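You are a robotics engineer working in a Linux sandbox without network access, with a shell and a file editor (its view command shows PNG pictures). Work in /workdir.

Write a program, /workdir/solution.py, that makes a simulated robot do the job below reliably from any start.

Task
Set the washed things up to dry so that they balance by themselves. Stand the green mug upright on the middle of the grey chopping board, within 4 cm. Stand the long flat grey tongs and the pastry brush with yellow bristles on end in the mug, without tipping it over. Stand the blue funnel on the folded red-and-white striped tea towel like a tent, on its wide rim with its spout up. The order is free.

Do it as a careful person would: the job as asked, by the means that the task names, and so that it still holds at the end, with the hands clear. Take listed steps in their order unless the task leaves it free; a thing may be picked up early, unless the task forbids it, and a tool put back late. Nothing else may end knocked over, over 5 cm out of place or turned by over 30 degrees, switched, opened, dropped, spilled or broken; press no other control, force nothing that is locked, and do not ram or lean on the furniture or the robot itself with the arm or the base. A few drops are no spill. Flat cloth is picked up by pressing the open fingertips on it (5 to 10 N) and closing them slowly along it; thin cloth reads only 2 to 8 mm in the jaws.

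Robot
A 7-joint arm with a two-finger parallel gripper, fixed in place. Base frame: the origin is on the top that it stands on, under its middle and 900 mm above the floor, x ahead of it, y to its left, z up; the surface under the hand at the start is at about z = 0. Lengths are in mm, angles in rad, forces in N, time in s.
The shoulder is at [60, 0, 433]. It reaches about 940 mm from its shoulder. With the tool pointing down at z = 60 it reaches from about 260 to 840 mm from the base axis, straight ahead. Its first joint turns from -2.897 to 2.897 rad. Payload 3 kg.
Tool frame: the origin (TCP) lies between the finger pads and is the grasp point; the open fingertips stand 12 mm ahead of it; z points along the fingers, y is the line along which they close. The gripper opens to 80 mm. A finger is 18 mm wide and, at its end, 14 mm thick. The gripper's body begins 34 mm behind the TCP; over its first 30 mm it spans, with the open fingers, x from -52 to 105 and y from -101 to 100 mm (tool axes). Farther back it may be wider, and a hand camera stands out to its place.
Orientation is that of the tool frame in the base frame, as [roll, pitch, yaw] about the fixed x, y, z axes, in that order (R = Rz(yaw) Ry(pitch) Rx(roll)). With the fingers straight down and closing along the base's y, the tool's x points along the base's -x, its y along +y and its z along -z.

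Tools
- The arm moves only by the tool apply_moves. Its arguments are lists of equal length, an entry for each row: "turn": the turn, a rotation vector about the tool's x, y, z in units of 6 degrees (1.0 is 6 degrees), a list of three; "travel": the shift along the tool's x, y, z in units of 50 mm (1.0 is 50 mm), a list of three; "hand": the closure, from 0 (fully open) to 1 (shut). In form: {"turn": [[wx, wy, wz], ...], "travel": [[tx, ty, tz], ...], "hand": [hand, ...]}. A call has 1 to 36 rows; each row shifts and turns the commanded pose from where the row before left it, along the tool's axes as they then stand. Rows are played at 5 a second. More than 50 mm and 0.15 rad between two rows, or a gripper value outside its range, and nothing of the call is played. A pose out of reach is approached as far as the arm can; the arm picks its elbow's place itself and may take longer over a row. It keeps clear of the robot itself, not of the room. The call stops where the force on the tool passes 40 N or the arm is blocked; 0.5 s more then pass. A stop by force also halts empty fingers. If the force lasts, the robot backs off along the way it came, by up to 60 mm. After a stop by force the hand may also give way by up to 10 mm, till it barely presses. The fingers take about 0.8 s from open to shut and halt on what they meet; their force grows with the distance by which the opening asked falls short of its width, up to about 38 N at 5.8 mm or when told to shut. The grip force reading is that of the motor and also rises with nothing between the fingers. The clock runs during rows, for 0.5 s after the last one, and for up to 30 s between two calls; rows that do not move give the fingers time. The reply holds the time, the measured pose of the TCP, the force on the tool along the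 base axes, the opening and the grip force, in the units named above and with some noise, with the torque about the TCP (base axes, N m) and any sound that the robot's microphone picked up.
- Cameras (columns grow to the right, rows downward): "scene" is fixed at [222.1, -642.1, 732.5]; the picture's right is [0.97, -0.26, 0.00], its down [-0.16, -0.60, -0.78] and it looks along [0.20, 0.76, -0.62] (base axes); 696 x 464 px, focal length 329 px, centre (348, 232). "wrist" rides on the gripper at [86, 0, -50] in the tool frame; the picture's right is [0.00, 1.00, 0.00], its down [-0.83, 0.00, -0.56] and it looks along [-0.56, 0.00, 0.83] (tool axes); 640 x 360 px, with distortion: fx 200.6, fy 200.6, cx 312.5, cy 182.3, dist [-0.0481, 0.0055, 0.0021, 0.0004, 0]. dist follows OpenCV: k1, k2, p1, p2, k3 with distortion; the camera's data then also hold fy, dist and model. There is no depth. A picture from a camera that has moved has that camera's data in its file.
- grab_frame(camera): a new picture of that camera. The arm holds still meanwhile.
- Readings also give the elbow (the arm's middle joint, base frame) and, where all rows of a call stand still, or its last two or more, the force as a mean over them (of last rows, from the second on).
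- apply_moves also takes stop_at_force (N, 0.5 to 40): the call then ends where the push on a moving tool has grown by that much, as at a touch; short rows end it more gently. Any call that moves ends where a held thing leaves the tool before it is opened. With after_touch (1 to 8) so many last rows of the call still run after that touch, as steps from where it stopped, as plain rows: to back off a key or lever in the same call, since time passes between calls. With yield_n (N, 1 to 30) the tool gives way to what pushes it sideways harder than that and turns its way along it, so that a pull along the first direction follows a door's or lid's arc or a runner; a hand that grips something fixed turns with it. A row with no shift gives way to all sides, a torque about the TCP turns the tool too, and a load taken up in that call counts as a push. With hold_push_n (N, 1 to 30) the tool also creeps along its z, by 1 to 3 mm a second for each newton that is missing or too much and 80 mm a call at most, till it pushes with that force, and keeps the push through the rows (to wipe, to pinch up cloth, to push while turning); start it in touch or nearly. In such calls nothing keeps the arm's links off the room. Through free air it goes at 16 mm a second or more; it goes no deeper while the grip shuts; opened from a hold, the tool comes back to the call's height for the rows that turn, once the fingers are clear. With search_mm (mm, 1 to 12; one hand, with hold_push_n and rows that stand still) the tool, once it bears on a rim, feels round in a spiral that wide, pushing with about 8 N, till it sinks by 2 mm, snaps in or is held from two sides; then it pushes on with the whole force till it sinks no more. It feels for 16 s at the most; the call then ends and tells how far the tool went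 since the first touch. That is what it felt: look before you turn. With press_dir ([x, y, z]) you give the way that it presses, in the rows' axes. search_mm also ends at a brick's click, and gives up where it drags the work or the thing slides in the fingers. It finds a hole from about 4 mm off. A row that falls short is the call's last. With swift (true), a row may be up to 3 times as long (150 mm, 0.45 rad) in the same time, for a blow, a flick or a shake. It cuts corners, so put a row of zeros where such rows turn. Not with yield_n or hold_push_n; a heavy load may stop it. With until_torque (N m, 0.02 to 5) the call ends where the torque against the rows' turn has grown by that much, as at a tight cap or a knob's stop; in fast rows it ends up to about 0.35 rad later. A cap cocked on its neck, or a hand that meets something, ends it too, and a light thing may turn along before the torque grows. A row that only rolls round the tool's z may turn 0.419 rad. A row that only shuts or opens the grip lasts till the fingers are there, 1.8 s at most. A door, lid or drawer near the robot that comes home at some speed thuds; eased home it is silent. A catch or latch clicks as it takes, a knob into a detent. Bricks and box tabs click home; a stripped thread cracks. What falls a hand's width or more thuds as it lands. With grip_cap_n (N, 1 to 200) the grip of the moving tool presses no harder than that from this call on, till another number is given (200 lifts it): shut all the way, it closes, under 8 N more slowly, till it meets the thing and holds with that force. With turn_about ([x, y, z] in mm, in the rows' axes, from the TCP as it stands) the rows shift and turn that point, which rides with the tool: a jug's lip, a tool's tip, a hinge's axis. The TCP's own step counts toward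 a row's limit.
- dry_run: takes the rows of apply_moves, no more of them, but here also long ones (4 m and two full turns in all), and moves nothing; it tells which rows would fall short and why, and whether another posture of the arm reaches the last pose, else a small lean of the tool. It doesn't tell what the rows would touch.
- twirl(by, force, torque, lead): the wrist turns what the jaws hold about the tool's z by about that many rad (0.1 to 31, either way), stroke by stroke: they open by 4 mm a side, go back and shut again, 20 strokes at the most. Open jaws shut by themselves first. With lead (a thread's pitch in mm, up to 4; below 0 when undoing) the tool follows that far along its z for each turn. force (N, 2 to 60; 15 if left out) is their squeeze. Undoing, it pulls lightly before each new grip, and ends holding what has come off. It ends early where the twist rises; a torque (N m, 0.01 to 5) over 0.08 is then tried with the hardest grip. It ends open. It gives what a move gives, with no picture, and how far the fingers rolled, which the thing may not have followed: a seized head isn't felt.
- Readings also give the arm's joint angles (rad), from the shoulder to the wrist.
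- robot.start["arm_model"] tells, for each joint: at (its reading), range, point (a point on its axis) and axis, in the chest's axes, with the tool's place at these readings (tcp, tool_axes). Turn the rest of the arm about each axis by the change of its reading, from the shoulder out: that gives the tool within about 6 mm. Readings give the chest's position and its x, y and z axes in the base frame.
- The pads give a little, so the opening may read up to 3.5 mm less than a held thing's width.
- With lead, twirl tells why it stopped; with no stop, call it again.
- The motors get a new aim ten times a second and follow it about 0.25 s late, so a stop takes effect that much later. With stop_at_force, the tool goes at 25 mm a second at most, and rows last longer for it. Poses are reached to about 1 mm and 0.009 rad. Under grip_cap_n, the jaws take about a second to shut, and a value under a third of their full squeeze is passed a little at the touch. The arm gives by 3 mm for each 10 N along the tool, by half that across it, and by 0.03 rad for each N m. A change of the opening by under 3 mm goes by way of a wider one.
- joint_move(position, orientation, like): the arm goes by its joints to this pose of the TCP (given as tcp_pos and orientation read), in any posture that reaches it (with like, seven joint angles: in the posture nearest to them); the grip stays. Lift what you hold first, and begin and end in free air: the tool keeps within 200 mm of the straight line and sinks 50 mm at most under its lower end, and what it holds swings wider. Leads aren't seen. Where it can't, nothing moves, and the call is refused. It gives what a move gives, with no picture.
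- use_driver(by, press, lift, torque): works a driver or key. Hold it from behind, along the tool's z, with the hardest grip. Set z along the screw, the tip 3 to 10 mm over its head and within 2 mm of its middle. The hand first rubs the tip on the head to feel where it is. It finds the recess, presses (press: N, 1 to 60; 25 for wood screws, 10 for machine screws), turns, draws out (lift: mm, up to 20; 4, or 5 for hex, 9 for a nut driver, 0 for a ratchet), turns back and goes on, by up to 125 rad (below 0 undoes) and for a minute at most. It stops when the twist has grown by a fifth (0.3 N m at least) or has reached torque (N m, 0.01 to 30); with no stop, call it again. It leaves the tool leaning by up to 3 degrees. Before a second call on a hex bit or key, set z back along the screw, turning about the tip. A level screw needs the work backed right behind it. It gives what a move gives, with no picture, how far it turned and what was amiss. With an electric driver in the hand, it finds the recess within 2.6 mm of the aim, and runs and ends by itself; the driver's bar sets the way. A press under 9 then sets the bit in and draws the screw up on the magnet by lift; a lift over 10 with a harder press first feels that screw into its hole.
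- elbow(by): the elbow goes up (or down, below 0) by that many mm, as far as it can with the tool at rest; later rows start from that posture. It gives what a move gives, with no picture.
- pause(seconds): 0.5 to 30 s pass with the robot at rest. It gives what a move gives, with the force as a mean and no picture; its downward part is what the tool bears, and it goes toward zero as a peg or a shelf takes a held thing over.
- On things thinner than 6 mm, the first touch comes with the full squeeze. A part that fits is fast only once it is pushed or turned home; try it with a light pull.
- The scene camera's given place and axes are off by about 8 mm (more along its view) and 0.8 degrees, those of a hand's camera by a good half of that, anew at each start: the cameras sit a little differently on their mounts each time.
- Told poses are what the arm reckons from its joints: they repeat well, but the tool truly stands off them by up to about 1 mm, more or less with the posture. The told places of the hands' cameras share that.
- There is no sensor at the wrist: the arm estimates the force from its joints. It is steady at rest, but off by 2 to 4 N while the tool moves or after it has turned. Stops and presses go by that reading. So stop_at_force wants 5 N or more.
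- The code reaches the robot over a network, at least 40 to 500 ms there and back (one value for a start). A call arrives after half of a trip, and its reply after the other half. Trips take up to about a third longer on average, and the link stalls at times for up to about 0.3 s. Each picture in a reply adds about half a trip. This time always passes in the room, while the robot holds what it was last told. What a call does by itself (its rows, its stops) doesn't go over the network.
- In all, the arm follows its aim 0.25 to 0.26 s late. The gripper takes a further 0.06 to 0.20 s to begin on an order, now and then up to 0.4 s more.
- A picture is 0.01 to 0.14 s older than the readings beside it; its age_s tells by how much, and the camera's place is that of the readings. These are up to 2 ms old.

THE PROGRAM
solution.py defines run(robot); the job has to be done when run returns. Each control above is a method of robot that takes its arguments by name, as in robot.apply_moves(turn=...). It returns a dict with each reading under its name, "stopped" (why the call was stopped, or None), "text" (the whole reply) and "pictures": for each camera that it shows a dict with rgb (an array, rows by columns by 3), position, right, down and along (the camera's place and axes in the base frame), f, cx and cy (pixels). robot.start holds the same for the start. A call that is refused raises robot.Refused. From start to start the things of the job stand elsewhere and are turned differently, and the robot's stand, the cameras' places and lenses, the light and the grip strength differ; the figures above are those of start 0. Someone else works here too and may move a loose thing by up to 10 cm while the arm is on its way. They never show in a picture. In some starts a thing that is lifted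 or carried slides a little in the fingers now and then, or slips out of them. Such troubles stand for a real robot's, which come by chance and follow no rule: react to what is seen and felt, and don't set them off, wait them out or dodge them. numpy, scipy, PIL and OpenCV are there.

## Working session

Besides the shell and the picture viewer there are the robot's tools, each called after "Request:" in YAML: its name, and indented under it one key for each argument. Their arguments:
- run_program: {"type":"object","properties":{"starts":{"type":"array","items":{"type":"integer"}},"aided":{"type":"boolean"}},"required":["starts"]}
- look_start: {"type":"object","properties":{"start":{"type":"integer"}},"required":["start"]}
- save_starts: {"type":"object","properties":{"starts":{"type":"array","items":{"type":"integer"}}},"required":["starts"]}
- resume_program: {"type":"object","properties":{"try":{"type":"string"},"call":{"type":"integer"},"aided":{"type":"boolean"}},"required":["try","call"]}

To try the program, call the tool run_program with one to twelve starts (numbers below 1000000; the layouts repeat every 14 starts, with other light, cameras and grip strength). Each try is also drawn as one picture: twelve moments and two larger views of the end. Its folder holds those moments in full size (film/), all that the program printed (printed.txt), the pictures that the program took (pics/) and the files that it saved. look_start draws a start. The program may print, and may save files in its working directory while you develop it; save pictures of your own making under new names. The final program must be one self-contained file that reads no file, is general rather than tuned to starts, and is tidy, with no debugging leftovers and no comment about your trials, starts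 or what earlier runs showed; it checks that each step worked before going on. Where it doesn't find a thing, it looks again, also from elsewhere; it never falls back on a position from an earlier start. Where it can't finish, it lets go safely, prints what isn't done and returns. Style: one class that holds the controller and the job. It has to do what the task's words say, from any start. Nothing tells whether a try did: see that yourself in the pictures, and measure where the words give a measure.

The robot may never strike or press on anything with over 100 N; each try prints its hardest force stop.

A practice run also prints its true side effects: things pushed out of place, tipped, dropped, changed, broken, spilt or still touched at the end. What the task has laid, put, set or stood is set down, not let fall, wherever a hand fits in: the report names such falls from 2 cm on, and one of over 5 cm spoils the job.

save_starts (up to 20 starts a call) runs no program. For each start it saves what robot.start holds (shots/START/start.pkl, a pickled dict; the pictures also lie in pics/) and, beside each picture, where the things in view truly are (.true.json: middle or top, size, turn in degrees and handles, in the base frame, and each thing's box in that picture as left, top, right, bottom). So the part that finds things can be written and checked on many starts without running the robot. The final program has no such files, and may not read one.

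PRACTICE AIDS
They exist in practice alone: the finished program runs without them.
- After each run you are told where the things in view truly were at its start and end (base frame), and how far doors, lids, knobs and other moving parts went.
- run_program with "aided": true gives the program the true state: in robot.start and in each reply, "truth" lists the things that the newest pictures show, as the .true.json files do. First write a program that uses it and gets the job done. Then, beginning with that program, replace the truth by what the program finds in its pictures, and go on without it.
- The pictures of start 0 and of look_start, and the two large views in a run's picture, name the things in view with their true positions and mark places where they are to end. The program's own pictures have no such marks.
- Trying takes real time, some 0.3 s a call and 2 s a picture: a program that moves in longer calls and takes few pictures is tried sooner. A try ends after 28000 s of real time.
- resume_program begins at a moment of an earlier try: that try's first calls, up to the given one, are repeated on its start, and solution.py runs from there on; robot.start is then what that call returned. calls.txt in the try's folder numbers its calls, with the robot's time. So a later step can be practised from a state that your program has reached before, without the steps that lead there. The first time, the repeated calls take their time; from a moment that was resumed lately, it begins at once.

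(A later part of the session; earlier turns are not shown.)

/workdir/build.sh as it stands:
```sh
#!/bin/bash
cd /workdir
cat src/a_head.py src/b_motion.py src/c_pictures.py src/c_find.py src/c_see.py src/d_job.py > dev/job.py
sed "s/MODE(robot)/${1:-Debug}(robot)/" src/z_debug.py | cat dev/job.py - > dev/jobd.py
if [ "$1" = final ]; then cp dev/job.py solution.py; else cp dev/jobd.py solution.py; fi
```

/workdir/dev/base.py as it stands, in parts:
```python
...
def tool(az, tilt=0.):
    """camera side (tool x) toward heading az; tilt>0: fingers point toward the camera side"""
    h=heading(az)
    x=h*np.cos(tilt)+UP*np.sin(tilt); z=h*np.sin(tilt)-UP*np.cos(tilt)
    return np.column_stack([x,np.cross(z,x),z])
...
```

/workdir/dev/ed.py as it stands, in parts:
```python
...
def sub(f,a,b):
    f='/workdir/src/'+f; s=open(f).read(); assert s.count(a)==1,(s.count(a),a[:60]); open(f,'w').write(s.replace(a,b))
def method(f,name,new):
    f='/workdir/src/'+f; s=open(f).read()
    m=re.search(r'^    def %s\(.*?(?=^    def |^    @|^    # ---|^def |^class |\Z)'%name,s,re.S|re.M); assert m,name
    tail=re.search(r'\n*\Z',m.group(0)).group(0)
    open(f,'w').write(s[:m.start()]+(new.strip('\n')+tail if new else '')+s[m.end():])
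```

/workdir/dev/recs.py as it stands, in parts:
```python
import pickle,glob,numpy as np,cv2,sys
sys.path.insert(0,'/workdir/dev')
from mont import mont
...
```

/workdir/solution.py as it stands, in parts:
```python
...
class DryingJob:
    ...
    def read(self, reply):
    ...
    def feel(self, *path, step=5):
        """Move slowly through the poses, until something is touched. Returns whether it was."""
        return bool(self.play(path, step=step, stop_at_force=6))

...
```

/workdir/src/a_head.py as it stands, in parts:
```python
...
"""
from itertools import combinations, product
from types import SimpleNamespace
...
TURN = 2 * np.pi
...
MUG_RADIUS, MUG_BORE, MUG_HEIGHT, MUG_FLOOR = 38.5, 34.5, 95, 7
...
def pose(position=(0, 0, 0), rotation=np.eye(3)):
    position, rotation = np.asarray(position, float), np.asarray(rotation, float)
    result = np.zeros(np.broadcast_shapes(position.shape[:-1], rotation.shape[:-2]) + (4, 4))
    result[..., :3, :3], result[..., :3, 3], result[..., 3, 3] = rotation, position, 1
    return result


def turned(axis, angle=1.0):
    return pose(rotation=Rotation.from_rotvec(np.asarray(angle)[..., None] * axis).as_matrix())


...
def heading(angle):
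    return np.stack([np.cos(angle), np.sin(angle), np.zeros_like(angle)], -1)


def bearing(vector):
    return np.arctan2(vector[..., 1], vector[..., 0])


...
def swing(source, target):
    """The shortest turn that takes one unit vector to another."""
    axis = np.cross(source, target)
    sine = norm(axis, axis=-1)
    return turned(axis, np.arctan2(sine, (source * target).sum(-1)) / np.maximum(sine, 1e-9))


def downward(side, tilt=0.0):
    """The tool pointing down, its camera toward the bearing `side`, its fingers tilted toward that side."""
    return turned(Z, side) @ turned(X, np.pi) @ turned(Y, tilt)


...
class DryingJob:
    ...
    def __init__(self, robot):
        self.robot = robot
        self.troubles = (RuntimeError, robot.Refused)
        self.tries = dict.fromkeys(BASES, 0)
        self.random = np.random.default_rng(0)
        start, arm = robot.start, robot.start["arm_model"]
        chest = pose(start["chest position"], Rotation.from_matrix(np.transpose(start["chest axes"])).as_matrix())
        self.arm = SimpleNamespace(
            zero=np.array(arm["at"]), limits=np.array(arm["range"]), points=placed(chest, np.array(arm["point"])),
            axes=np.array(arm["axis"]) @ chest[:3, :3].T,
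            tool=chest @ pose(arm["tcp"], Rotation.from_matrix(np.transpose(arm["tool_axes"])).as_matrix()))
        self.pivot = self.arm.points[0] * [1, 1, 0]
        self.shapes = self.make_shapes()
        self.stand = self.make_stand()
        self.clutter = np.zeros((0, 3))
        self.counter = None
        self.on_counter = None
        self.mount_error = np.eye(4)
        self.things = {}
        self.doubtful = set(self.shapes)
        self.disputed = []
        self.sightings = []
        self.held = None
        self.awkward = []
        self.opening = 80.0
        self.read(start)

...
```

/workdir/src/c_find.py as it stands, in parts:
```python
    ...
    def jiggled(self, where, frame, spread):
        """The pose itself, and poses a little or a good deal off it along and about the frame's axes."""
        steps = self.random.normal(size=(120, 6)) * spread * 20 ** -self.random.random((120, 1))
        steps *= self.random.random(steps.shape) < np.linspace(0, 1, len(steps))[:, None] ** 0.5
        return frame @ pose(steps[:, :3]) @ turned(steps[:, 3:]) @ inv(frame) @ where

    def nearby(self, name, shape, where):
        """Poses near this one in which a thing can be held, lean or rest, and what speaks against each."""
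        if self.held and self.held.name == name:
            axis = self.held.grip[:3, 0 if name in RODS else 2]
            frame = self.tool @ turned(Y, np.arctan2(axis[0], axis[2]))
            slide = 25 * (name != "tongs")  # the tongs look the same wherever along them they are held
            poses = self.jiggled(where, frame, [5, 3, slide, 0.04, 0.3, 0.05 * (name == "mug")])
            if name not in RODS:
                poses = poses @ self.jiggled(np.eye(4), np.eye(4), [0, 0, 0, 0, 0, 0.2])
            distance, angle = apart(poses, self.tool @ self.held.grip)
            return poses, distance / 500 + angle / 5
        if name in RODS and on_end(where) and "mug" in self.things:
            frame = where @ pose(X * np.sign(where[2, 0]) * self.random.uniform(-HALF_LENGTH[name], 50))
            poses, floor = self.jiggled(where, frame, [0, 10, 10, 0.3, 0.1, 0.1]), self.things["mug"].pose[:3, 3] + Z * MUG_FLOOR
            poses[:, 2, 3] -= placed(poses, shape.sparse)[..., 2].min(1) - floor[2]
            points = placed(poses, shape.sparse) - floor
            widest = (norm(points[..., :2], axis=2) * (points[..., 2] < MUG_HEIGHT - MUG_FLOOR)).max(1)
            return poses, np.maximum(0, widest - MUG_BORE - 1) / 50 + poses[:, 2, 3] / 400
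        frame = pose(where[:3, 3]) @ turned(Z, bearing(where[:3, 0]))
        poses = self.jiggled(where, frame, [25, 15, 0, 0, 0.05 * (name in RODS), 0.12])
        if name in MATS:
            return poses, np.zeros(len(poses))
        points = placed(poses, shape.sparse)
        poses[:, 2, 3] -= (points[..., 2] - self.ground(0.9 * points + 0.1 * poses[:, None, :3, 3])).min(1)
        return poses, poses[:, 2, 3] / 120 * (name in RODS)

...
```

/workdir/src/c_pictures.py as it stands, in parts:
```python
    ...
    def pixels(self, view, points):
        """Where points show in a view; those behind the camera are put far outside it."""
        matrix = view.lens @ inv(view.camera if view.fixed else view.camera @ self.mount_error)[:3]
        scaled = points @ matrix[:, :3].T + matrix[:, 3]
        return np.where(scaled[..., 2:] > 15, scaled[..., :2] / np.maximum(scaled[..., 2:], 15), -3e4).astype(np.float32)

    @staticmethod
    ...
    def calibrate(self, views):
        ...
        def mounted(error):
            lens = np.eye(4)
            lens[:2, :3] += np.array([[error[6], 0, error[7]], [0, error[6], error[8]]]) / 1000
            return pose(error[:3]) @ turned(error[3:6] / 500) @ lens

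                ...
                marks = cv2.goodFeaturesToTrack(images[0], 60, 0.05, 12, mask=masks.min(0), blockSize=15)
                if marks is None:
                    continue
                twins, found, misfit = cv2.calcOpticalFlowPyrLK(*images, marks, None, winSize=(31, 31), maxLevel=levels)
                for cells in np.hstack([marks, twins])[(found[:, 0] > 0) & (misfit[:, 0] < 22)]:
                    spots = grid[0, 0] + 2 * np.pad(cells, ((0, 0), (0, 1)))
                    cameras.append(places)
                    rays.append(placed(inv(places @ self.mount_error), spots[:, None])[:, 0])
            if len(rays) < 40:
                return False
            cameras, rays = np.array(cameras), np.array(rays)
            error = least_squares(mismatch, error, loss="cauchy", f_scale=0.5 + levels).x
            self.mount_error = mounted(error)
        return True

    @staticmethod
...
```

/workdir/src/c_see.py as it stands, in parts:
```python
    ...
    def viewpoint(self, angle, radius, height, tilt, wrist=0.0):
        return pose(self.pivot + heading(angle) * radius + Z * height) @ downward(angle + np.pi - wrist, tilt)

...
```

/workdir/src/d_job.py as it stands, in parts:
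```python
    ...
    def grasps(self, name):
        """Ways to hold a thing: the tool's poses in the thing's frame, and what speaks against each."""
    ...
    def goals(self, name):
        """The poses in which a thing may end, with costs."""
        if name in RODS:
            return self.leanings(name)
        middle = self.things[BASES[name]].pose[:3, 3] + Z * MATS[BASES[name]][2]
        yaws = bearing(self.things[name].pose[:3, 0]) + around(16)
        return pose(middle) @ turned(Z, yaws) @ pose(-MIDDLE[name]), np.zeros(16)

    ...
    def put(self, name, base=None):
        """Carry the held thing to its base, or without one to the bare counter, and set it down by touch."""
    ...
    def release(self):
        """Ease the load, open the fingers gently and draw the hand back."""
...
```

```bash
cd /workdir && cat src/c_see.py src/d_job.py
```

```text
    # ------------------------------------------------------------------ looking round

    def viewpoint(self, angle, radius, height, tilt, wrist=0.0):
        return pose(self.pivot + heading(angle) * radius + Z * height) @ downward(angle + np.pi - wrist, tilt)

    def viewpoints(self, point):
        """Three poses from which the hand's camera sees a point: from the right, the middle and the left."""
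        offset = point - self.pivot
        reach = norm(offset[:2])
        radius = np.clip(reach, 400, 590)
        places = [(-140, radius), (0, radius - 130 if radius > 500 else radius + 90), (140, radius)]
        return [self.viewpoint(bearing(offset) + side / out, out, 370, np.clip(0.5 - np.arctan2(reach - out, 400), 0, 0.45))
                for side, out in places]

    def look_from(self, tools):
        """Views from these poses, beginning at the nearer end, with the hand open."""
        self.opening, views = 80.0, []
        for tool in tools if apart(tools[0], self.tool)[0] < apart(tools[-1], self.tool)[0] else tools[::-1]:
            try:
                self.go(tool)
            except self.troubles as trouble:
                print(f"Looking from where the arm got to: {trouble}.")
            views.append(self.look())
        return views

    def find(self, views, name, centre=None):
        """Note where the views show a thing. Returns whether they do."""
        thing = self.search(views, name, centre)
        if thing.quality < LEAST_QUALITY[name]:
            return False
        self.things[name] = thing
        self.doubtful.discard(name)
        return True

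    def survey(self):
        """Look over the counter for the things in doubt, from further places as long as one is missing."""
        self.play([pose(Z * max(0, 370 - self.tool[2, 3])) @ self.tool])
        views, mapped = [], self.on_counter is not None
        for angles, radius, tilt in (((-0.65, 0.15, 0.95), 480, 0.45), ((-0.6, -0.1, 0.4, 0.9), 600, 0.25),
                                     ((-1.0, -0.2, 0.6, 1.4), 420, 0.55)):
            views += self.look_from([self.viewpoint(angle, radius, 380, tilt) for angle in angles])
            if self.on_counter is None:
                views += self.look_from([self.viewpoint(0.45, 520, 300, 0.35, wrist=-1.5)])
                views += self.look_from([self.viewpoint(0.45, 520, 215, 0.3, wrist=-2.9)])
            if not mapped:
                self.calibrate(views)
                self.map_counter(views)
            for name in self.shapes:
                if name in self.doubtful:
                    self.find(views, name)
            if not self.doubtful:
                break
        for name in self.doubtful:
            print(f"The {name} can't be found.")
            self.things.pop(name, None)
        self.doubtful.clear()
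        if not mapped:
            self.map_clutter(views)

    def inspect(self, name):
        """Look at the place of a thing in doubt, and at the others in doubt there; if need be, everywhere."""
        if name in self.things:
            centre = self.things[name].pose[:3, 3]
            views = self.look_from(self.viewpoints(centre))
            names = [other for other in self.shapes if other in self.doubtful & set(self.things)
                     and norm((self.things[other].pose[:3, 3] - centre)[:2]) < 150]
            if all([self.find(views, other, centre) for other in names]):
                return
        self.survey()

    def confirm(self, view, name):
        """Whether a view bears out where a thing lies; small errors are put right.

        Less will do where an inspection has found the thing again at a place that was disputed before.
        """
        thing = self.things[name]
        seen, _ = self.refit(view, name)
        if seen.quality > LEAST_QUALITY[name] and apart(seen.pose, thing.pose)[0] < 20:
            thing.pose = nudged(thing.pose, (seen.pose - thing.pose)[:3, 3] * [1, 1, 0],
                                Z * bearing(seen.pose[:3, :3] @ thing.pose[0, :3]))
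            return True
        if seen.length < 40:  # it is out of this camera's sight
            return True
        upheld = any(apart(thing.pose, where)[0] < 12 for where in self.disputed)
        self.disputed.append(thing.pose)
        return upheld and seen.quality > 0.6 * LEAST_QUALITY[name]

    def mug_has_stayed(self):
        """False if the fixed camera, from which the arm may hide it, shows the mug off its first sighting."""
        views, mug = [self.look("scene")], self.things["mug"]
        seen = self.search(views, "mug", mug.pose[:3, 3], radius=130)
        if seen.quality < LEAST_QUALITY["mug"] + 0.15:
            return True
        self.sightings.append(seen.pose)
        return self.fit(views, "mug", mug.shape, self.sightings[0], 5, leash=12).quality > seen.quality - 0.25

    def check_grip(self):
        """Look whether the held thing has slid or turned in the fingers, and note how. Returns the view."""
        view, name = self.look(), self.held.name
        seen, moved = self.refit(view, name)
        if moved and seen.quality > LEAST_QUALITY[name] + 0.1:
            self.things[name].pose, self.held.grip = seen.pose, inv(self.tool) @ seen.pose
        return view

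    # ------------------------------------------------------------------ planning

    def grasps(self, name):
        """Ways to hold a thing: the tool's poses in the thing's frame, and what speaks against each."""
        options = []
        if name == "mug":
            tilts = (0, 0.2, -0.2, 0.35, -0.35, 0.5, -0.5, 0.62, -0.62, 0.78, -0.78)
            for angle, side, tilt in product([*around(18)[2:8], *-around(18)[2:8]], (np.pi / 2, -np.pi / 2), tilts):
                depth = min(23, 34 * np.cos(tilt) - 21 * abs(np.sin(tilt)) - 6)
                rim = pose([(MUG_RADIUS + MUG_BORE) / 2 - 0.5, 0, MUG_HEIGHT - depth])
                options.append((turned(Z, angle) @ rim @ downward(side, tilt), 5 * tilt ** 2 - 0.1 * np.cos(angle)))
        elif name == "funnel":
            for side, tilt in product(around(18), (0, 0.25, -0.25, 0.5, -0.5, 1.25, -1.25, 1.4, -1.4)):
                options.append((pose(Z * 98) @ downward(side, tilt), 2 * tilt ** 2))
        else:
            thing = self.things[name]
            up = thing.pose[2, :3]
            roll = turned(X, np.round(np.arctan2(-up[1], up[2]) / (np.pi / 2)) * np.pi / 2)
            balance = {"tongs": -5, "brush": 30}[name]
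            cloud = placed(inv(roll), thing.shape.cloud)
            underside = cloud[abs(cloud[:, 0]) < 30, 2].min() - 2
            for shift, side, tilt in product((0, -15, 15, -35, 35), (0, np.pi), (-0.2, 0, 0.18, 0.35, 0.5)):
                if balance + shift < 42:
                    height = underside + 12 * np.cos(tilt) + 9 * abs(np.sin(tilt))
                    options.append((roll @ pose([balance + shift, 0, height]) @ downward(side, tilt), (shift / 35) ** 2))
        return np.array([grasp for grasp, _ in options]), np.array([cost for _, cost in options])

    def leanings(self, name):
        """Poses of a rod in the mug that keep clear of the wall and of the other rod, with costs.

        The narrow end goes down: tongs on their paddles could spring open across the rim.
        """
        mug, half, cloud = self.things["mug"].pose, HALF_LENGTH[name], self.shapes[name][0].cloud
        floor, others = mug[:3, 3] + Z * MUG_FLOOR, self.rods_in_mug()
        crowd = cKDTree(np.vstack([self.cloud(rod) for rod in others])) if others else None
        weights = 20 * mug[:3, 0] + sum((self.things[rod].pose[:3, 3] - floor) * [1, 1, 0] for rod in others)
        lanes = np.vstack([heading(around(16)) * radius for radius in (16, 20, 24)]) if others else np.zeros((1, 3))
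        poses, costs = [], []
        for side, lean, roll in product(around(24), (0.1, 0.2, 0.3) if others else (0.4,), around(4)):
            turn = turned(Z, side) @ turned(Y, lean - np.pi / 2) @ turned(X, roll)
            foot = placed(turn, cloud[cloud[:, 0] < 95 - half])
            places = floor + lanes + (half - 45) * turn[:3, 0] * [1, 1, 0] - Z * foot[:, 2].min()
            points = foot + places[:, None]
            room = MUG_BORE - norm((points - floor)[..., :2], axis=-1).max(1)
            if others:
                room = np.minimum(room, crowd.query(points)[0].min(1) - 1)
                room = np.minimum(room, crowd.query(points.reshape(len(lanes), -1, 4, 3).mean(2))[0].min(1) - 6)
            best = room.argmax()
            poses.append(pose(places[best]) @ turn)
            costs.append(0.5 * max(0, 6 - room[best]) + 3 * (0.4 - lean) + heading(side) @ weights / 120)
        return np.array(poses), np.array(costs) - min(costs)

    def lay_bys(self, name):
        """Poses on the bare counter from which a rod is easily taken up again, with costs."""
        thing = self.things[name]
        rest = pose(Z * thing.shape.rests[0][2, 3]) @ swing(thing.pose[:3, 0], heading(bearing(thing.pose[:3, 0])))
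        poses = np.array([pose(self.pivot + heading(angle) * radius) @ turned(Z, angle + np.pi + skew - bearing(thing.pose[:3, 0]))
                          @ rest @ pose(rotation=thing.pose[:3, :3]) for angle, radius, skew in
                          product(np.arange(-1.2, 1.5, 0.1), range(340, 620, 40), np.linspace(1.4, TURN - 1.4, 7))])
        points = placed(poses, thing.shape.cloud[::5])
        rims = (points[:, :, None] * [1, 1, 0] + 30 * heading(around(6))).reshape(len(poses), -1, 3)
        bare = (self.counter.query(rims)[0].max(1) < 15) & (self.ground(rims).max(1) == 0)
        poses = poses[bare & (cKDTree(self.obstacles(name)).query(points)[0].min(1) > 45)]
        distance, angle = apart(poses, thing.pose)
        order = np.argsort(distance / 300 + angle / 3)[:60]
        return poses[order], distance[order] / 300

    def goals(self, name):
        """The poses in which a thing may end, with costs."""
        if name in RODS:
            return self.leanings(name)
        middle = self.things[BASES[name]].pose[:3, 3] + Z * MATS[BASES[name]][2]
        yaws = bearing(self.things[name].pose[:3, 0]) + around(16)
        return pose(middle) @ turned(Z, yaws) @ pose(-MIDDLE[name]), np.zeros(16)

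    def entry(self, name, goal):
        """The thing's pose from which it is lowered to the goal."""
        if name not in RODS or not on_end(goal):
            return pose(Z * 42) @ goal
        rise = goal[:3, 0] / goal[2, 0]
        return pose((rise - Z) * (90 if self.rods_in_mug() else 55) + Z * (MUG_HEIGHT - MUG_FLOOR + 32)) @ goal

    def approach(self, name, grasp):
        """The tool's poses on the way to a grasp: one to look from, one just clear of the thing."""
        near = grasp @ pose(-Z * (24 if name in RODS else 46))
        return pose(Z * (95 if name in RODS else 25)) @ near, near

    def way_out(self, name, tool, points):
        """The roomiest path on which the open hand can draw back and up from a thing that it has set down."""
        if name not in RODS:
            return np.linspace(tool, pose(10 * Z - 55 * tool[:3, 2]) @ tool, 3)[1:]
        backs = [pose(way) @ tool for way in (30 * Z - 40 * tool[:3, 2], 60 * Z, -70 * tool[:3, 2])]
        paths = [np.vstack([np.linspace(tool, back, 3)[1:], pose(np.outer(range(30, 160, 30), Z)) @ back])
                 for back in backs]
        return max(paths, key=lambda path: min(25, self.hand_room(path, points, OPENING[name])))

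    def plan(self, name, goals, goal_costs):
        """The best pair of a grip and a goal, by the arm's strain and the hand's room; None if there is none."""
        thing = self.things[name]
        sure, likely = self.obstacles(name, clutter_height=70), self.obstacles(name)
        tree = cKDTree(sure)

        def crowding(tools, joints):
            room = min(self.hand_room(tools, sure, OPENING[name]), self.arm_room(joints, tree))
            doubt = max(0, 1 - self.hand_room(tools, likely, OPENING[name]) / 25)
            return np.inf if room < 3 else 5 * max(0, 1 - room / 22) ** 2 + 1.5 * doubt

        if self.held:
            grasps, costs, starts = inv(self.held.grip)[None], np.zeros(1), self.joints[None]
        else:
            grasps, costs = self.grasps(name)
            tools = thing.pose @ grasps
            starts, strain = self.postures(tools)
            hovers = np.array([self.approach(name, tool)[0] for tool in tools])
            costs = costs + strain + 0.5 * self.postures(hovers)[1] + np.where(tools[:, 2, 2] < -0.3, 0, np.inf)
            tips = placed(tools, self.box_corners(self.finger_boxes(OPENING[name])).reshape(-1, 3))
            costs[tips[..., 2].min(1) < -8] = np.inf
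            for index in np.flatnonzero(np.isfinite(costs)):
                costs[index] += crowding([tools[index], *self.approach(name, tools[index])], starts[index])
        chosen = np.argsort(costs)[:min(60, np.isfinite(costs).sum())]
        pairs = np.array([(g, k) for g, k in product(chosen, range(len(goals))) if goals[k, 2] @ grasps[g, :, 2] < -0.15])
        if not len(pairs):
            return None
        pairs = pairs[np.argsort(costs[pairs[:, 0]] + goal_costs[pairs[:, 1]])[:4000]]
        tools = goals[pairs[:, 1]] @ grasps[pairs[:, 0]]
        ends, strain = self.postures(tools)
        totals = (costs[pairs[:, 0]] + goal_costs[pairs[:, 1]] + strain + 2 * (1 + tools[:, 2, 2]) ** 2
                  + 0.25 * norm((ends - starts[pairs[:, 0]])[:, 4:], axis=1))
        if name in RODS and on_end(goals[0]):  # a rod that is let go must fall away from the hand
            leans = bearing(goals[:, :3, 0] * goals[:, 2:3, 0])[pairs[:, 1]]
            totals += 3 * (1 - np.cos(leans - bearing(tools[:, :3, 2])))
        best = SimpleNamespace(cost=np.inf)
        for index in np.argsort(totals)[:600]:
            if totals[index] >= best.cost:
                break
            grasp, goal, tool = grasps[pairs[index, 0]], goals[pairs[index, 1]], tools[index]
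            over = self.entry(name, goal) @ grasp
            way_out = self.way_out(name, tool, sure)
            cost = totals[index] + crowding([*np.linspace(over, tool, 5), *way_out], ends[index])
            if cost < best.cost:
                cost += 0.5 * self.postures(np.array([over, way_out[1], way_out[-1]]))[1].max()
            if cost < best.cost:
                best = SimpleNamespace(cost=cost, grasp=grasp, goal=goal)
        return best if np.isfinite(best.cost) else None

    # ------------------------------------------------------------------ handling

    def pick(self, name, grasp):
        """Take hold of a thing, checking on the way down that it still lies where it was seen."""
        thing = self.things[name]
        self.opening = OPENING[name]
        self.go(self.approach(name, thing.pose @ grasp)[0])
        if not self.confirm(self.look(), name):
            raise RuntimeError(f"the {name} isn't where it was seen")
        target = thing.pose @ grasp
        near = self.approach(name, target)[1]
        try:
            if self.play([near], step=28):
                raise RuntimeError(f"the hand met something on its way to the {name}")
            tips = placed(target, self.box_corners(self.finger_boxes(self.gap)).reshape(-1, 3))
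            spare = (tips[:, 2] - self.ground(tips)).min()
            if name in RODS and spare < 6:
                target = pose(Z * (1.1 - spare)) @ target
            if not self.feel(pose(Z * 4) @ target):
                self.feel(target, step=1.5)
            if apart(self.tool, target)[0] > 6:
                self.awkward.append(target)
                raise RuntimeError(f"the fingers didn't get round the {name}")
            self.set_opening(0)
            if not HELD_GAP[name][0] < self.gap < HELD_GAP[name][1]:
                raise RuntimeError(f"the fingers didn't close on the {name}")
        except RuntimeError:
            self.set_opening(OPENING[name])
            self.play([near], step=15)
            raise
        grip = inv(grasp)
        grip[[0, 2], 3] = (inv(self.tool) @ thing.pose)[[0, 2], 3]
        thing.shape = self.shapes[name][0]
        self.held = SimpleNamespace(name=name, grip=grip, contents=self.rods_in_mug() if name == "mug" else [])
        self.play([pose(Z * 50) @ self.tool], step=12)

    def put(self, name, base=None):
        """Carry the held thing to its base, or without one to the bare counter, and set it down by touch."""
        leeway = 35 if base == "mug" else 14
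        self.check_grip()
        for _ in range(4):
            plan = self.plan(name, *(self.goals(name) if base else self.lay_bys(name)))
            if plan is None:
                break
            self.go(self.entry(name, plan.goal) @ plan.grasp)
            view = self.check_grip()
            if (base in MATS and not self.confirm(view, base)) or (base == "mug" and not self.mug_has_stayed()):
                raise RuntimeError(f"the {base} isn't where it was seen")
            if apart(inv(self.held.grip), plan.grasp)[1] > 0.15:
                continue
            over, target = self.entry(name, plan.goal) @ inv(self.held.grip), plan.goal @ inv(self.held.grip)
            self.play([over], step=12)
            touched = self.feel(target, pose(-Z * leeway) @ target, step=4)
            self.check_grip()
            landed = touched and self.things[name].pose[2, 3] - plan.goal[2, 3] < leeway
            if landed and (base != "mug" or self.mug_has_stayed()):
                return self.release()
            self.awkward.append(target)
            self.play([over], step=12)
        raise RuntimeError(f"the {name} couldn't be set down")

    def release(self):
        """Ease the load, open the fingers gently and draw the hand back."""
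        name = self.held.name
        self.held = None
        self.play([pose(Z * 0.3) @ self.tool])
        self.set_opening(self.gap + 6)
        self.set_opening(OPENING[name])
        self.play(self.way_out(name, self.tool, self.obstacles(name)), step=16)

    def let_go(self):
        """Set down whatever is held on the bare counter, or else right where it is."""
        name = self.held.name
        try:
            self.put(name)
        except self.troubles:
            if self.held:
                self.feel(pose(-Z * self.tool[2, 3]) @ self.tool)
                self.release()

    def transfer(self, name):
        """Take a thing to its place; a rod that lies awkwardly is first laid where it is easier to take."""
        base, plan = BASES[name], self.plan(name, *self.goals(name))
        if name in RODS and (plan is None or plan.cost > 7):
            detour = self.plan(name, *self.lay_bys(name))
            if detour and (plan is None or detour.cost + 4 < plan.cost):
                base, plan = None, detour
        if plan is None:
            raise RuntimeError(f"there is no clear way to move the {name}")
        if base == "mug":
            self.sightings.clear()
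            self.mug_has_stayed()
        self.pick(name, plan.grasp)
        self.put(name, base)

    # ------------------------------------------------------------------ the job

    def stands_on_mat(self, name, tolerance):
        if not {name, BASES[name]} <= set(self.things):
            return False
        where = self.things[name].pose @ pose(MIDDLE[name])
        return where[2, 2] > 0.98 and norm((where - self.things[BASES[name]].pose)[:2, 3]) < tolerance

    def is_done(self, name):
        if name not in RODS:
            return self.stands_on_mat(name, 27 if name == "mug" else 20)
        if not {name, "mug"} <= set(self.things) or (self.held and self.held.name == name):
            return False
        rod = inv(self.things["mug"].pose) @ self.things[name].pose
        foot = rod[:3, 3] - np.sign(rod[2, 0]) * HALF_LENGTH[name] * rod[:3, 0]
        return on_end(self.things[name].pose) and norm(foot[:2]) < MUG_RADIUS + 8 and foot[2] < 45

    def rods_in_mug(self):
        return [rod for rod in RODS if self.is_done(rod)]

    def next_thing(self):
        """The first thing that isn't in its place, has a place to go to and is worth another try."""
        for name, base in BASES.items():
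            ready = self.stands_on_mat("mug", 35) if name in RODS else base in self.things
            if ready and name in self.things and not self.is_done(name) and self.tries[name] < 8:
                return name
        return None

    def review(self, *names):
        """Look anew at these things; the mug and the rods in it go together."""
        self.doubtful.update(names)
        if self.doubtful & {"mug", *self.rods_in_mug()}:
            self.doubtful.update(["mug", *self.rods_in_mug()])
        for name in self.shapes:
            if name in self.doubtful:
                self.inspect(name)

    def attempt(self, name):
        """Try once to take a thing to its place, and look at what has come of it."""
        self.tries[name] += 1
        touched = [name, *(self.rods_in_mug() if name == "mug" else [])]
        try:
            self.transfer(name)
        except self.troubles as trouble:
            print(f"Trying again: {trouble}.")
            if self.held:
                self.let_go()
            touched.append(BASES[name])
        self.review(*touched)

    def run(self):
        try:
            self.survey()
            while self.next_thing():
                self.attempt(self.next_thing())
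                if not self.next_thing():
                    self.review(*self.shapes)
        except self.troubles as trouble:
            print(f"Giving up: {trouble}.")
        left = [name for name in BASES if name in self.doubtful or not self.is_done(name)]
        print("Not done: " + ", ".join(left) if left else "Everything is set up to dry.")


def run(robot):
    DryingJob(robot).run()
```

```bash
cd /workdir && cat src/z_debug.py; cat dev/ed.py; ls runs/012_start193; cat runs/012_start193/printed.txt | cut -c1-200 | head -70
```

```text
# ---------------------------------------------------------------- development only
import pickle, time, traceback
def true_pose(name, T):
    key={'mug':'mug','funnel':'funnel','tongs':'grey tongs','brush':'yellow pastry brush','board':'grey chopping board','towel':'folded tea towel'}[name]
    t=T.get(key)
    if t is None or 'yaw' not in t: return None
    c=np.array(t['centre']); a=np.radians(t['yaw']+180*(name=='tongs'))
    if name in MATS: return pose(c*[1,1,0])@turned(Z,a)
    if name=='mug': return pose(c-heading(a)*18.5-Z*47.8)@turned(Z,a)
    if name=='funnel': return pose(c-heading(a)*10-Z*62.7)@turned(Z,a)
    span=t['foot_top_z'][1]-t['foot_top_z'][0]
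    if span<45: return pose(c)@turned(Z,a)@turned(X,np.pi/2 if span>28 and name=='tongs' else 0.)
    el=np.arcsin(min(1,(span-6)/2/HALF_LENGTH[name]))
    m=true_pose('mug',T)[:3,3]
    opts=[pose(c)@turned(Z,a)@turned(Y,s*el) for s in (1,-1)]
    return min(opts,key=lambda P:norm((c-np.sign(P[2,0])*HALF_LENGTH[name]*P[:3,0]-m)[:2]))
class Spy:
    def __init__(s,robot): s.r=robot; s.start=robot.start; s.Refused=robot.Refused; s.T={}; s.n=0; s.clock=0; s.log=[]; s.note(robot.start); s.job=None; s.k=0
    def note(s,rep):
        s.clock=rep.get('clock',s.clock); s.fresh=[]
        for th in rep.get('truth') or []:
            if 'centre' in th: s.T[th['name']]=th; s.fresh.append(th['name'])
    def __getattr__(s,k):
        def f(**kw):
            rep=getattr(s.r,k)(**kw); s.n+=1; s.note(rep)
            s.log.append((k,kw,{a:b for a,b in rep.items() if a not in('truth','text')},dict(s.T)))
            if k=='joint_move' or (rep.get('stopped') and 'as much' not in rep['stopped']): s.job.say(k,rep.get('stopped'))
            return rep
        return f
class Debug(DryingJob):
    def say(s,*a): s.out.write(f'[{s.robot.n} {s.robot.clock:.0f}s] '+' '.join(str(x) for x in a)+'\n'); s.out.flush()
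    def __init__(s,robot):
        s.out=open('log.txt','w'); s.meta=[]; np.set_printoptions(suppress=True,precision=2,linewidth=200)
        super().__init__(Spy(robot)); s.robot.job=s
    def tr(s,name):
        key={'tongs':'grey tongs','brush':'yellow pastry brush','board':'grey chopping board','towel':'folded tea towel'}.get(name,name)
        t=s.robot.T.get(key); return '' if not t else ' '.join(str(t.get(k)) for k in('centre','yaw','tilt','foot_top_z')).replace('.0','')
    def mug_has_stayed(s):
        g=super().mug_has_stayed(); s.say('  stayed',g,[(P-s.things['mug'].pose)[:2,3].round().tolist() for P in s.sightings]); return g
    def look(s,camera='wrist'):
        v=super().look(camera)
        if camera=='scene': return v
        s.meta.append(dict(call=s.robot.n,tool=s.tool,gap=s.gap,held=s.held and (s.held.name,s.held.grip.copy()),things={k:t.pose.copy() for k,t in s.things.items()},why=[f.name for f in traceback.extract_stack()][-6:-1]))
        if s.held and s.robot.T:
            P=s.things[s.held.name].pose; c=placed(P,np.array([{'mug':[18.5,0,47.5],'funnel':[10,0,62.5]}.get(s.held.name,[0,0,0])]))[0]
            s.say('  held',s.held.name,'gap',s.gap,'model',c.round(),round(np.degrees(bearing(P[:3,0]))),round(np.degrees(np.arccos(abs(P[2,2])))),'true',s.tr(s.held.name))
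        return v
    def plan(s,name,g,c):
        t=time.process_time(); p=super().plan(name,g,c)
        if p is None: s.say('plan',name,None,len(g))
        else:
            a=s.things[name].pose@p.grasp; b=p.goal@p.grasp
            s.say('plan',name,'cost %.1f'%p.cost,'at',p.grasp[:3,3].round(),'tilt %.2f -> %.2f'%(np.arccos(-a[2,2]-1e-9*np.sign(-a[2,2])),np.arccos(-b[2,2]*.999999)),'wrist %.1f -> %.1f'%(s.wrist_angle(a),s.wrist_angle(b)),'axis',p.goal[:3,0],'cpu %.1f'%(time.process_time()-t))
        return p
    def release(s):
        n=s.held.name; s.say('release',n,'lowest %.1f'%s.cloud(n)[:,2].min(),'q',s.joints); super().release()
    def inspect(s,name):
        was=set(s.doubtful); r=super().inspect(name)
        for n in [n for n in s.shapes if n in was-s.doubtful]:
            t=s.things.get(n)
            s.say('  seen',n,*((t.pose[:3,3].round(),t.pose[:3,0],'q %.2f'%getattr(t,'quality',0)) if t else ['LOST']),'done' if n not in MATS and s.is_done(n) else '','true',s.tr(n))
        return r
    def refit(s,view,name):
        P=s.things[name].pose; f,mv=super().refit(view,name); d,a=apart(P,f.pose)
        s.say('  refit',name,'q %.2f n %d d %.0f a %.0f'%(f.quality,f.length,d,np.degrees(a)),'MOVED'*mv); return f,mv
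    def transfer(s,name):
        try: super().transfer(name)
        except Exception as e: s.say('TROUBLE',repr(e),s.tool[:3,3].round(),'gap',s.gap,'q',s.joints); raise
    def run(s):
        try: super().run()
        except Exception: s.say(traceback.format_exc()); raise
        finally:
            s.say('END',{n:bool(s.is_done(n)) for n in ('funnel','mug',*RODS)})
            pickle.dump(dict(start=s.robot.start,log=s.robot.log,meta=s.meta),open('rec.pkl','wb'))
class Topple(Debug):
    first=True; lying=False
    def lay_bys(s,name):
        P,c=super().lay_bys(name)
        if not s.lying: return P,c
        P=np.array([pose(p[:3,3]*[1,1,0])@turned(Z,a)@r for p in P[::7] for a in around(8) for r in s.shapes[name][0].rests[1:3]])
        return P,s.random.random(len(P))
    def survey(s):
        super().survey()
        if s.first:
            s.first=False; s.lying=True
            for n in ('funnel','mug'):
                try: s.pick(n,s.plan(n,*s.lay_bys(n)).grasp); s.put(n)
                except Exception as e:
                    s.say('topple failed',repr(e))
                    if s.held: s.lying=False; s.let_go(); s.lying=True
                s.review(n)
            s.lying=False
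def run(robot):
    MODE(robot).run()
import re
def sub(f,a,b):
    f='/workdir/src/'+f; s=open(f).read(); assert s.count(a)==1,(s.count(a),a[:60]); open(f,'w').write(s.replace(a,b))
def method(f,name,new):
    f='/workdir/src/'+f; s=open(f).read()
    m=re.search(r'^    def %s\(.*?(?=^    def |^    @|^    # ---|^def |^class |\Z)'%name,s,re.S|re.M); assert m,name
    tail=re.search(r'\n*\Z',m.group(0)).group(0)
    open(f,'w').write(s[:m.start()]+(new.strip('\n')+tail if new else '')+s[m.end():])
calls.txt
film
film.png
log.txt
pics
printed.txt
rec.pkl
solution.py
Trying again: the board isn't where it was seen.
Everything is set up to dry.
```

```bash
cd /workdir && cut -c1-190 runs/012_start193/log.txt | head -50; ls runs/012_start193/pics | head -40
```

```text
[9 13s] joint_move None
[13 18s] plan funnel cost 1.4 at [ 0.  0. 98.] tilt 0.50 -> 0.50 wrist 0.2 -> 1.3 axis [0.89 0.46 0.  ] cpu 0.3
[15 41s]   refit funnel q 0.83 n 211 d 1 a 1 
[21 49s]   held funnel gap 17.2 model [335. -58. 112.] 96 0 true [334, -58, 113] 95 0 [50, 175]
[21 49s]   refit funnel q 0.86 n 225 d 0 a 1 
[21 49s] plan funnel cost 0.3 at [ 0.  1. 98.] tilt 0.51 -> 0.50 wrist 0.2 -> 1.2 axis [0.88 0.48 0.  ] cpu 0.1
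[23 53s]   held funnel gap 17.2 model [ 559. -177.  121.] 28 0 true [558, -177, 120] 27 1 [57, 184]
[23 53s]   refit funnel q 0.88 n 232 d 2 a 1 
[23 53s]   refit towel q 0.79 n 96 d 3 a 0 
[26 57s]   held funnel gap 17.2 model [ 560. -176.   79.] 29 0 true [559, -176, 79] 28 0 [17, 142]
[26 57s]   refit funnel q 0.89 n 229 d 1 a 1 
[26 57s] release funnel lowest 16.2 q [-0.16  0.65 -0.29  2.06  0.87  0.89  0.46]
[36 69s]   seen funnel [ 552. -180.   16.] [0.89 0.46 0.  ] q 0.86 done true [559, -176, 79] 28 0 [17, 142]
[36 69s] plan mug cost 3.4 at [ 18. -31.  86.] tilt 0.62 -> 0.62 wrist -0.5 -> -2.1 axis [ 0.09 -1.    0.  ] cpu 0.2
[38 74s]   refit mug q 0.64 n 261 d 3 a 0 
[44 82s]   held mug gap 5.6 model [820. 369.  96.] -152 0 true [822, 370, 96] -148 2 [47, 145]
[44 82s]   refit mug q 0.57 n 304 d 7 a 6 MOVED
[44 82s] plan mug cost 0.6 at [ 16. -32.  79.] tilt 0.62 -> 0.63 wrist -0.5 -> -2.2 axis [ 0.2  -0.98  0.  ] cpu 0.0
[46 87s]   held mug gap 5.6 model [572.  33.  98.] -79 0 true [571, 34, 92] -80 1 [43, 141]
[46 87s]   refit mug q 0.60 n 304 d 4 a 4 
[46 87s]   refit board q 0.63 n 341 d 22 a 1 MOVED
[46 87s] TROUBLE RuntimeError("the board isn't where it was seen") [540.  29. 129.] gap 5.6 q [-0.79  0.72  0.68  2.16  0.05  0.81 -2.39]
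[47 87s]   held mug gap 5.6 model [572.  33.  98.] -79 0 true [571, 35, 92] -80 1 [43, 141]
[47 87s]   refit mug q 0.60 n 286 d 4 a 4 
[47 87s] plan mug cost 1.2 at [ 16. -32.  79.] tilt 0.62 -> 0.63 wrist -2.1 -> -2.5 axis [ 0.85 -0.53 -0.  ] cpu 0.0
[49 91s]   held mug gap 5.6 model [422. 227.  89.] -32 0 true [419, 228, 84] -33 2 [34, 133]
[49 91s]   refit mug q 0.54 n 269 d 3 a 4 
[52 95s]   held mug gap 5.6 model [422. 228.  54.] -32 0 true [420, 229, 48] -33 1 [-1, 97]
[52 95s]   refit mug q 0.55 n 273 d 3 a 3 
[52 95s] release mug lowest 5.7 q [-0.41  0.79  0.71  2.29 -0.29  0.81 -2.47]
[62 110s]   seen board [571.  41.   0.] [-1. -0.  0.] q 0.96  true [570, 40, 4] 180 0 [0, 8]
[68 117s]   seen mug [406. 240.   0.] [ 0.84 -0.54  0.01] q 0.84  true [420, 230, 48] -33 0 [0, 95]
[68 117s] plan mug cost 0.2 at [28. 23. 72.] tilt 0.01 -> 0.00 wrist -1.1 -> -1.2 axis [ 0.57 -0.82  0.  ] cpu 0.5
[70 122s]   refit mug q 0.72 n 222 d 1 a 1 
[76 130s]   held mug gap 4.4 model [421. 229.  97.] -33 1 true [421, 230, 97] -32 2 [47, 147]
[76 130s]   refit mug q 0.69 n 341 d 1 a 3 
[76 130s] plan mug cost 0.2 at [28. 23. 73.] tilt 0.01 -> 0.00 wrist -1.1 -> -0.9 axis [ 0.21 -0.98  0.  ] cpu 0.0
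[78 134s]   held mug gap 4.4 model [572.  31.  98.] -78 0 true [571, 31, 97] -77 1 [48, 146]
[78 134s]   refit mug q 0.71 n 347 d 1 a 2 
[78 134s]   refit board q 0.88 n 227 d 1 a 0 
[81 138s]   held mug gap 4.4 model [574.  32.  57.] -78 0 true [574, 32, 56] -77 1 [8, 105]
[81 138s]   refit mug q 0.68 n 346 d 2 a 2 
[81 138s] release mug lowest 9.2 q [-0.17  0.68  0.18  2.17 -0.35  0.33 -0.61]
[91 150s]   seen mug [571.  51.   8.] [ 0.21 -0.98 -0.  ] q 0.77 done true [574, 32, 56] -78 0 [8, 103]
[91 150s] plan tongs cost 1.1 at [-5.  0.  4.] tilt 0.20 -> 0.97 wrist -1.0 -> 0.9 axis [-0.28  0.28  0.92] cpu 0.4
[92 150s]   stayed True [[-8.0, -17.0]]
[94 156s]   refit tongs q 0.86 n 180 d 5 a 2 
[100 164s]   held tongs gap 16.4 model [524. 377.  58.] -83 0 true [524, 375, 57] 97 1 [49, 66]
[100 164s]   refit tongs q 0.93 n 257 d 0 a 0 
[100 164s] plan tongs cost 0.9 at [-6.  0.  7.] tilt 0.20 -> 0.97 wrist -1.0 -> 0.7 axis [-0.34  0.19  0.92] cpu 0.1
000_scene.json
000_scene.png
000_wrist.json
000_wrist.png
003_wrist.json
003_wrist.png
006_wrist.json
006_wrist.png
008_wrist.json
008_wrist.png
013_wrist.json
013_wrist.png
015_wrist.json
015_wrist.png
018_wrist.json
018_wrist.png
025_wrist.json
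025_wrist.png
028_wrist.json
028_wrist.png
031_wrist.json
031_wrist.png
039_wrist.json
039_wrist.png
041_wrist.json
041_wrist.png
043_wrist.json
043_wrist.png
046_wrist.json
046_wrist.png
053_wrist.json
053_wrist.png
056_wrist.json
056_wrist.png
057_wrist.json
057_wrist.png
059_wrist.json
059_wrist.png
063_wrist.json
063_wrist.png
```

View /workdir/runs/012_start193/film.png

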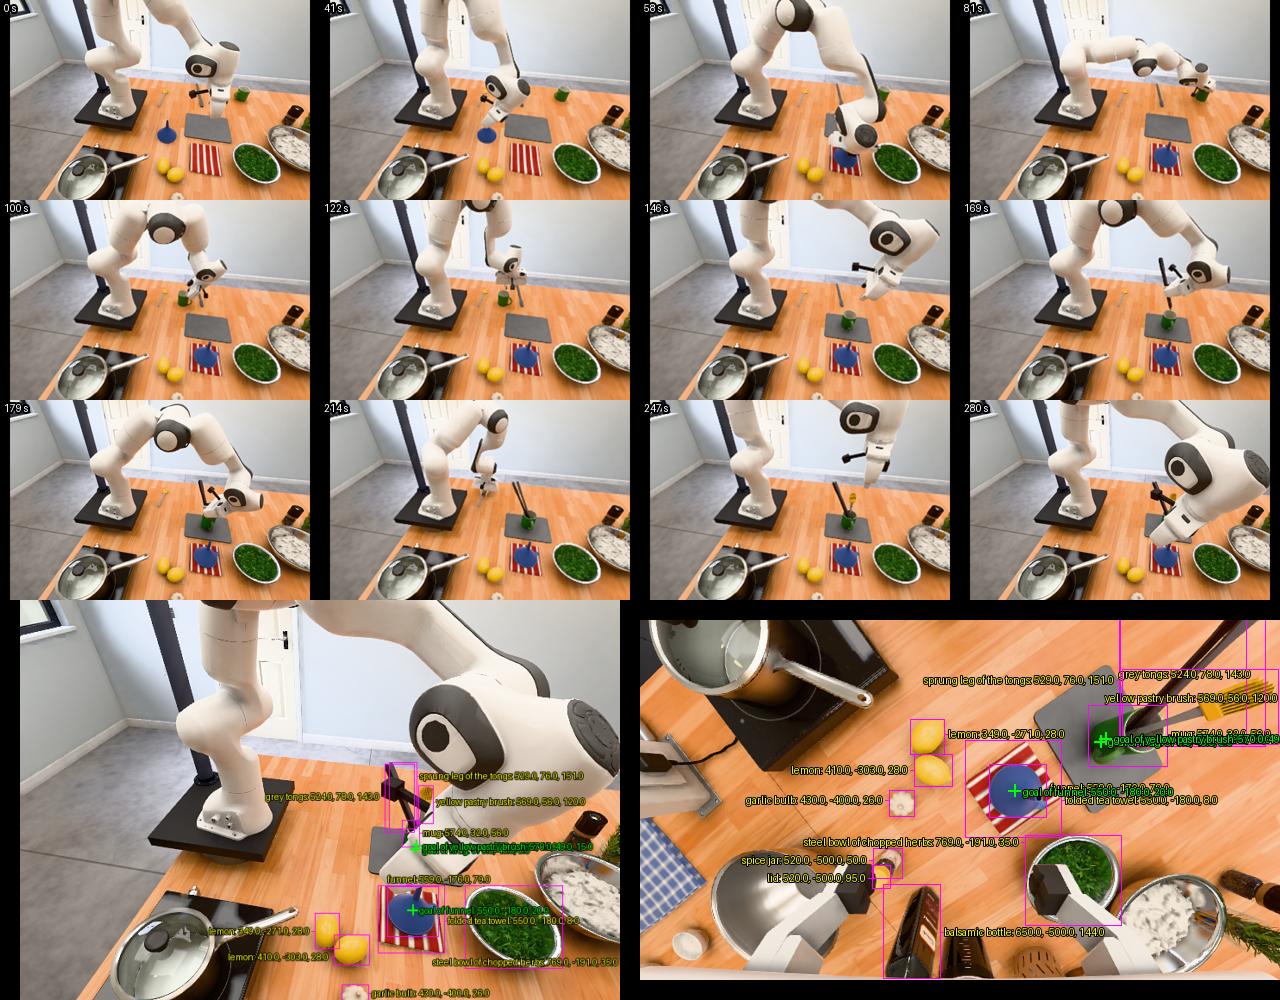

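```bash
cd /workdir && cat > /tmp/e1.py <<'EOF'
import sys; sys.path.insert(0,'/workdir/dev')
from ed import *
sub('c_pictures.py','''            if len(rays) < 40:
                return False
''','''            if len(rays) < 40:  # too little grain shows to improve on what is known
                return
''')
sub('c_pictures.py','''            self.mount_error = mounted(error)
        return True
''','''            self.mount_error = mounted(error)
''')
sub('c_pictures.py','''        scaled = points @ matrix[:, :3].T + matrix[:, 3]
        return np.where(scaled[..., 2:] > 15, scaled[..., :2] / np.maximum(scaled[..., 2:], 15), -3e4).astype(np.float32)
''','''        scaled, depth = np.split(points @ matrix[:, :3].T + matrix[:, 3], [2], axis=-1)
        return np.where(depth > 15, scaled / np.maximum(depth, 15), -3e4).astype(np.float32)
''')
sub('c_find.py','''            poses, floor = self.jiggled(where, frame, [0, 10, 10, 0.3, 0.1, 0.1]), self.things["mug"].pose[:3, 3] + Z * MUG_FLOOR
''','''            floor = self.things["mug"].pose[:3, 3] + Z * MUG_FLOOR
            poses = self.jiggled(where, frame, [0, 10, 10, 0.3, 0.1, 0.1])
''')
sub('c_see.py','''        return [self.viewpoint(bearing(offset) + side / out, out, 370, np.clip(0.5 - np.arctan2(reach - out, 400), 0, 0.45))
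                for side, out in places]
''','''        return [self.viewpoint(bearing(offset) + side / out, out, 370,
                               np.clip(0.5 - np.arctan2(reach - out, 400), 0, 0.45)) for side, out in places]
''')
sub('d_job.py','''                    options.append((roll @ pose([balance + shift, 0, height]) @ downward(side, tilt), (shift / 35) ** 2))
''','''                    grasp = roll @ pose([balance + shift, 0, height]) @ downward(side, tilt)
                    options.append((grasp, (shift / 35) ** 2))
''')
sub('d_job.py','''        rest = pose(Z * thing.shape.rests[0][2, 3]) @ swing(thing.pose[:3, 0], heading(bearing(thing.pose[:3, 0])))
        poses = np.array([pose(self.pivot + heading(angle) * radius) @ turned(Z, angle + np.pi + skew - bearing(thing.pose[:3, 0]))
                          @ rest @ pose(rotation=thing.pose[:3, :3]) for angle, radius, skew in
                          product(np.arange(-1.2, 1.5, 0.1), range(340, 620, 40), np.linspace(1.4, TURN - 1.4, 7))])
''','''        along_x = turned(Z, -bearing(thing.pose[:3, 0])) @ pose(rotation=thing.pose[:3, :3])
        rest = pose(Z * thing.shape.rests[0][2, 3]) @ swing(along_x[:3, 0], X) @ along_x
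        places = product(np.arange(-1.2, 1.5, 0.1), range(340, 620, 40), np.linspace(1.4, TURN - 1.4, 7))
        poses = np.array([pose(self.pivot + heading(angle) * radius) @ turned(Z, angle + np.pi + skew) @ rest
                          for angle, radius, skew in places])
''')
sub('d_job.py','''        pairs = np.array([(g, k) for g, k in product(chosen, range(len(goals))) if goals[k, 2] @ grasps[g, :, 2] < -0.15])
''','''        pairs = np.array([(grasp, goal) for grasp, goal in product(chosen, range(len(goals)))
                          if goals[goal, 2] @ grasps[grasp, :, 2] < -0.15])
''')
method('d_job.py','let_go','''
    def let_go(self):
        """Set down whatever is held on the bare counter, or else right where it is."""
        if self.held:
            with suppress(*self.troubles):
                self.put(self.held.name)
        if self.held:
            with suppress(*self.troubles):
                self.feel(pose(-Z * self.tool[2, 3]) @ self.tool)
                self.release()
''')
sub('d_job.py','''            if self.held:
                self.let_go()
            touched''','''            self.let_go()
            touched''')
sub('a_head.py','from itertools import','from contextlib import suppress\nfrom itertools import')
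sub('a_head.py','self.troubles = (RuntimeError, robot.Refused)','self.troubles = (RuntimeError, ValueError, robot.Refused)')
EOF
cp -r src src_bak_012 && python /tmp/e1.py && ./build.sh final && awk 'length>120{print FILENAME": "FNR": "length}' solution.py; python -m pyflakes solution.py 2>&1 | head; python - <<'EOF'
import re,ast
s=open('/workdir/solution.py').read()
t=ast.parse(s)
names=[n.name for n in ast.walk(t) if isinstance(n,ast.FunctionDef)]+[x.id for n in t.body if isinstance(n,ast.Assign) for x in ast.walk(n.targets[0]) if isinstance(x,ast.Name)]
print([n for n in names if len(re.findall(r'\b%s\b'%n,s))<2])
attrs=set(re.findall(r'self\.(\w+)',s)); print([a for a in attrs if len(re.findall(r'\b%s\b'%a,s))<2])
print([s[:m.start()].count('\n') for m in re.finditer(r'\n\n\n +',s)], [s[:m.start()].count('\n') for m in re.finditer(r'[^\n]\n    (def |@)',s) if 'staticmethod' not in s[m.start()-14:m.start()+1]])
print(len(s.splitlines()), len(s))
EOF
```

```text
python3.13: No module named pyflakes
['__init__']
[]
[] []
1169 64889
```

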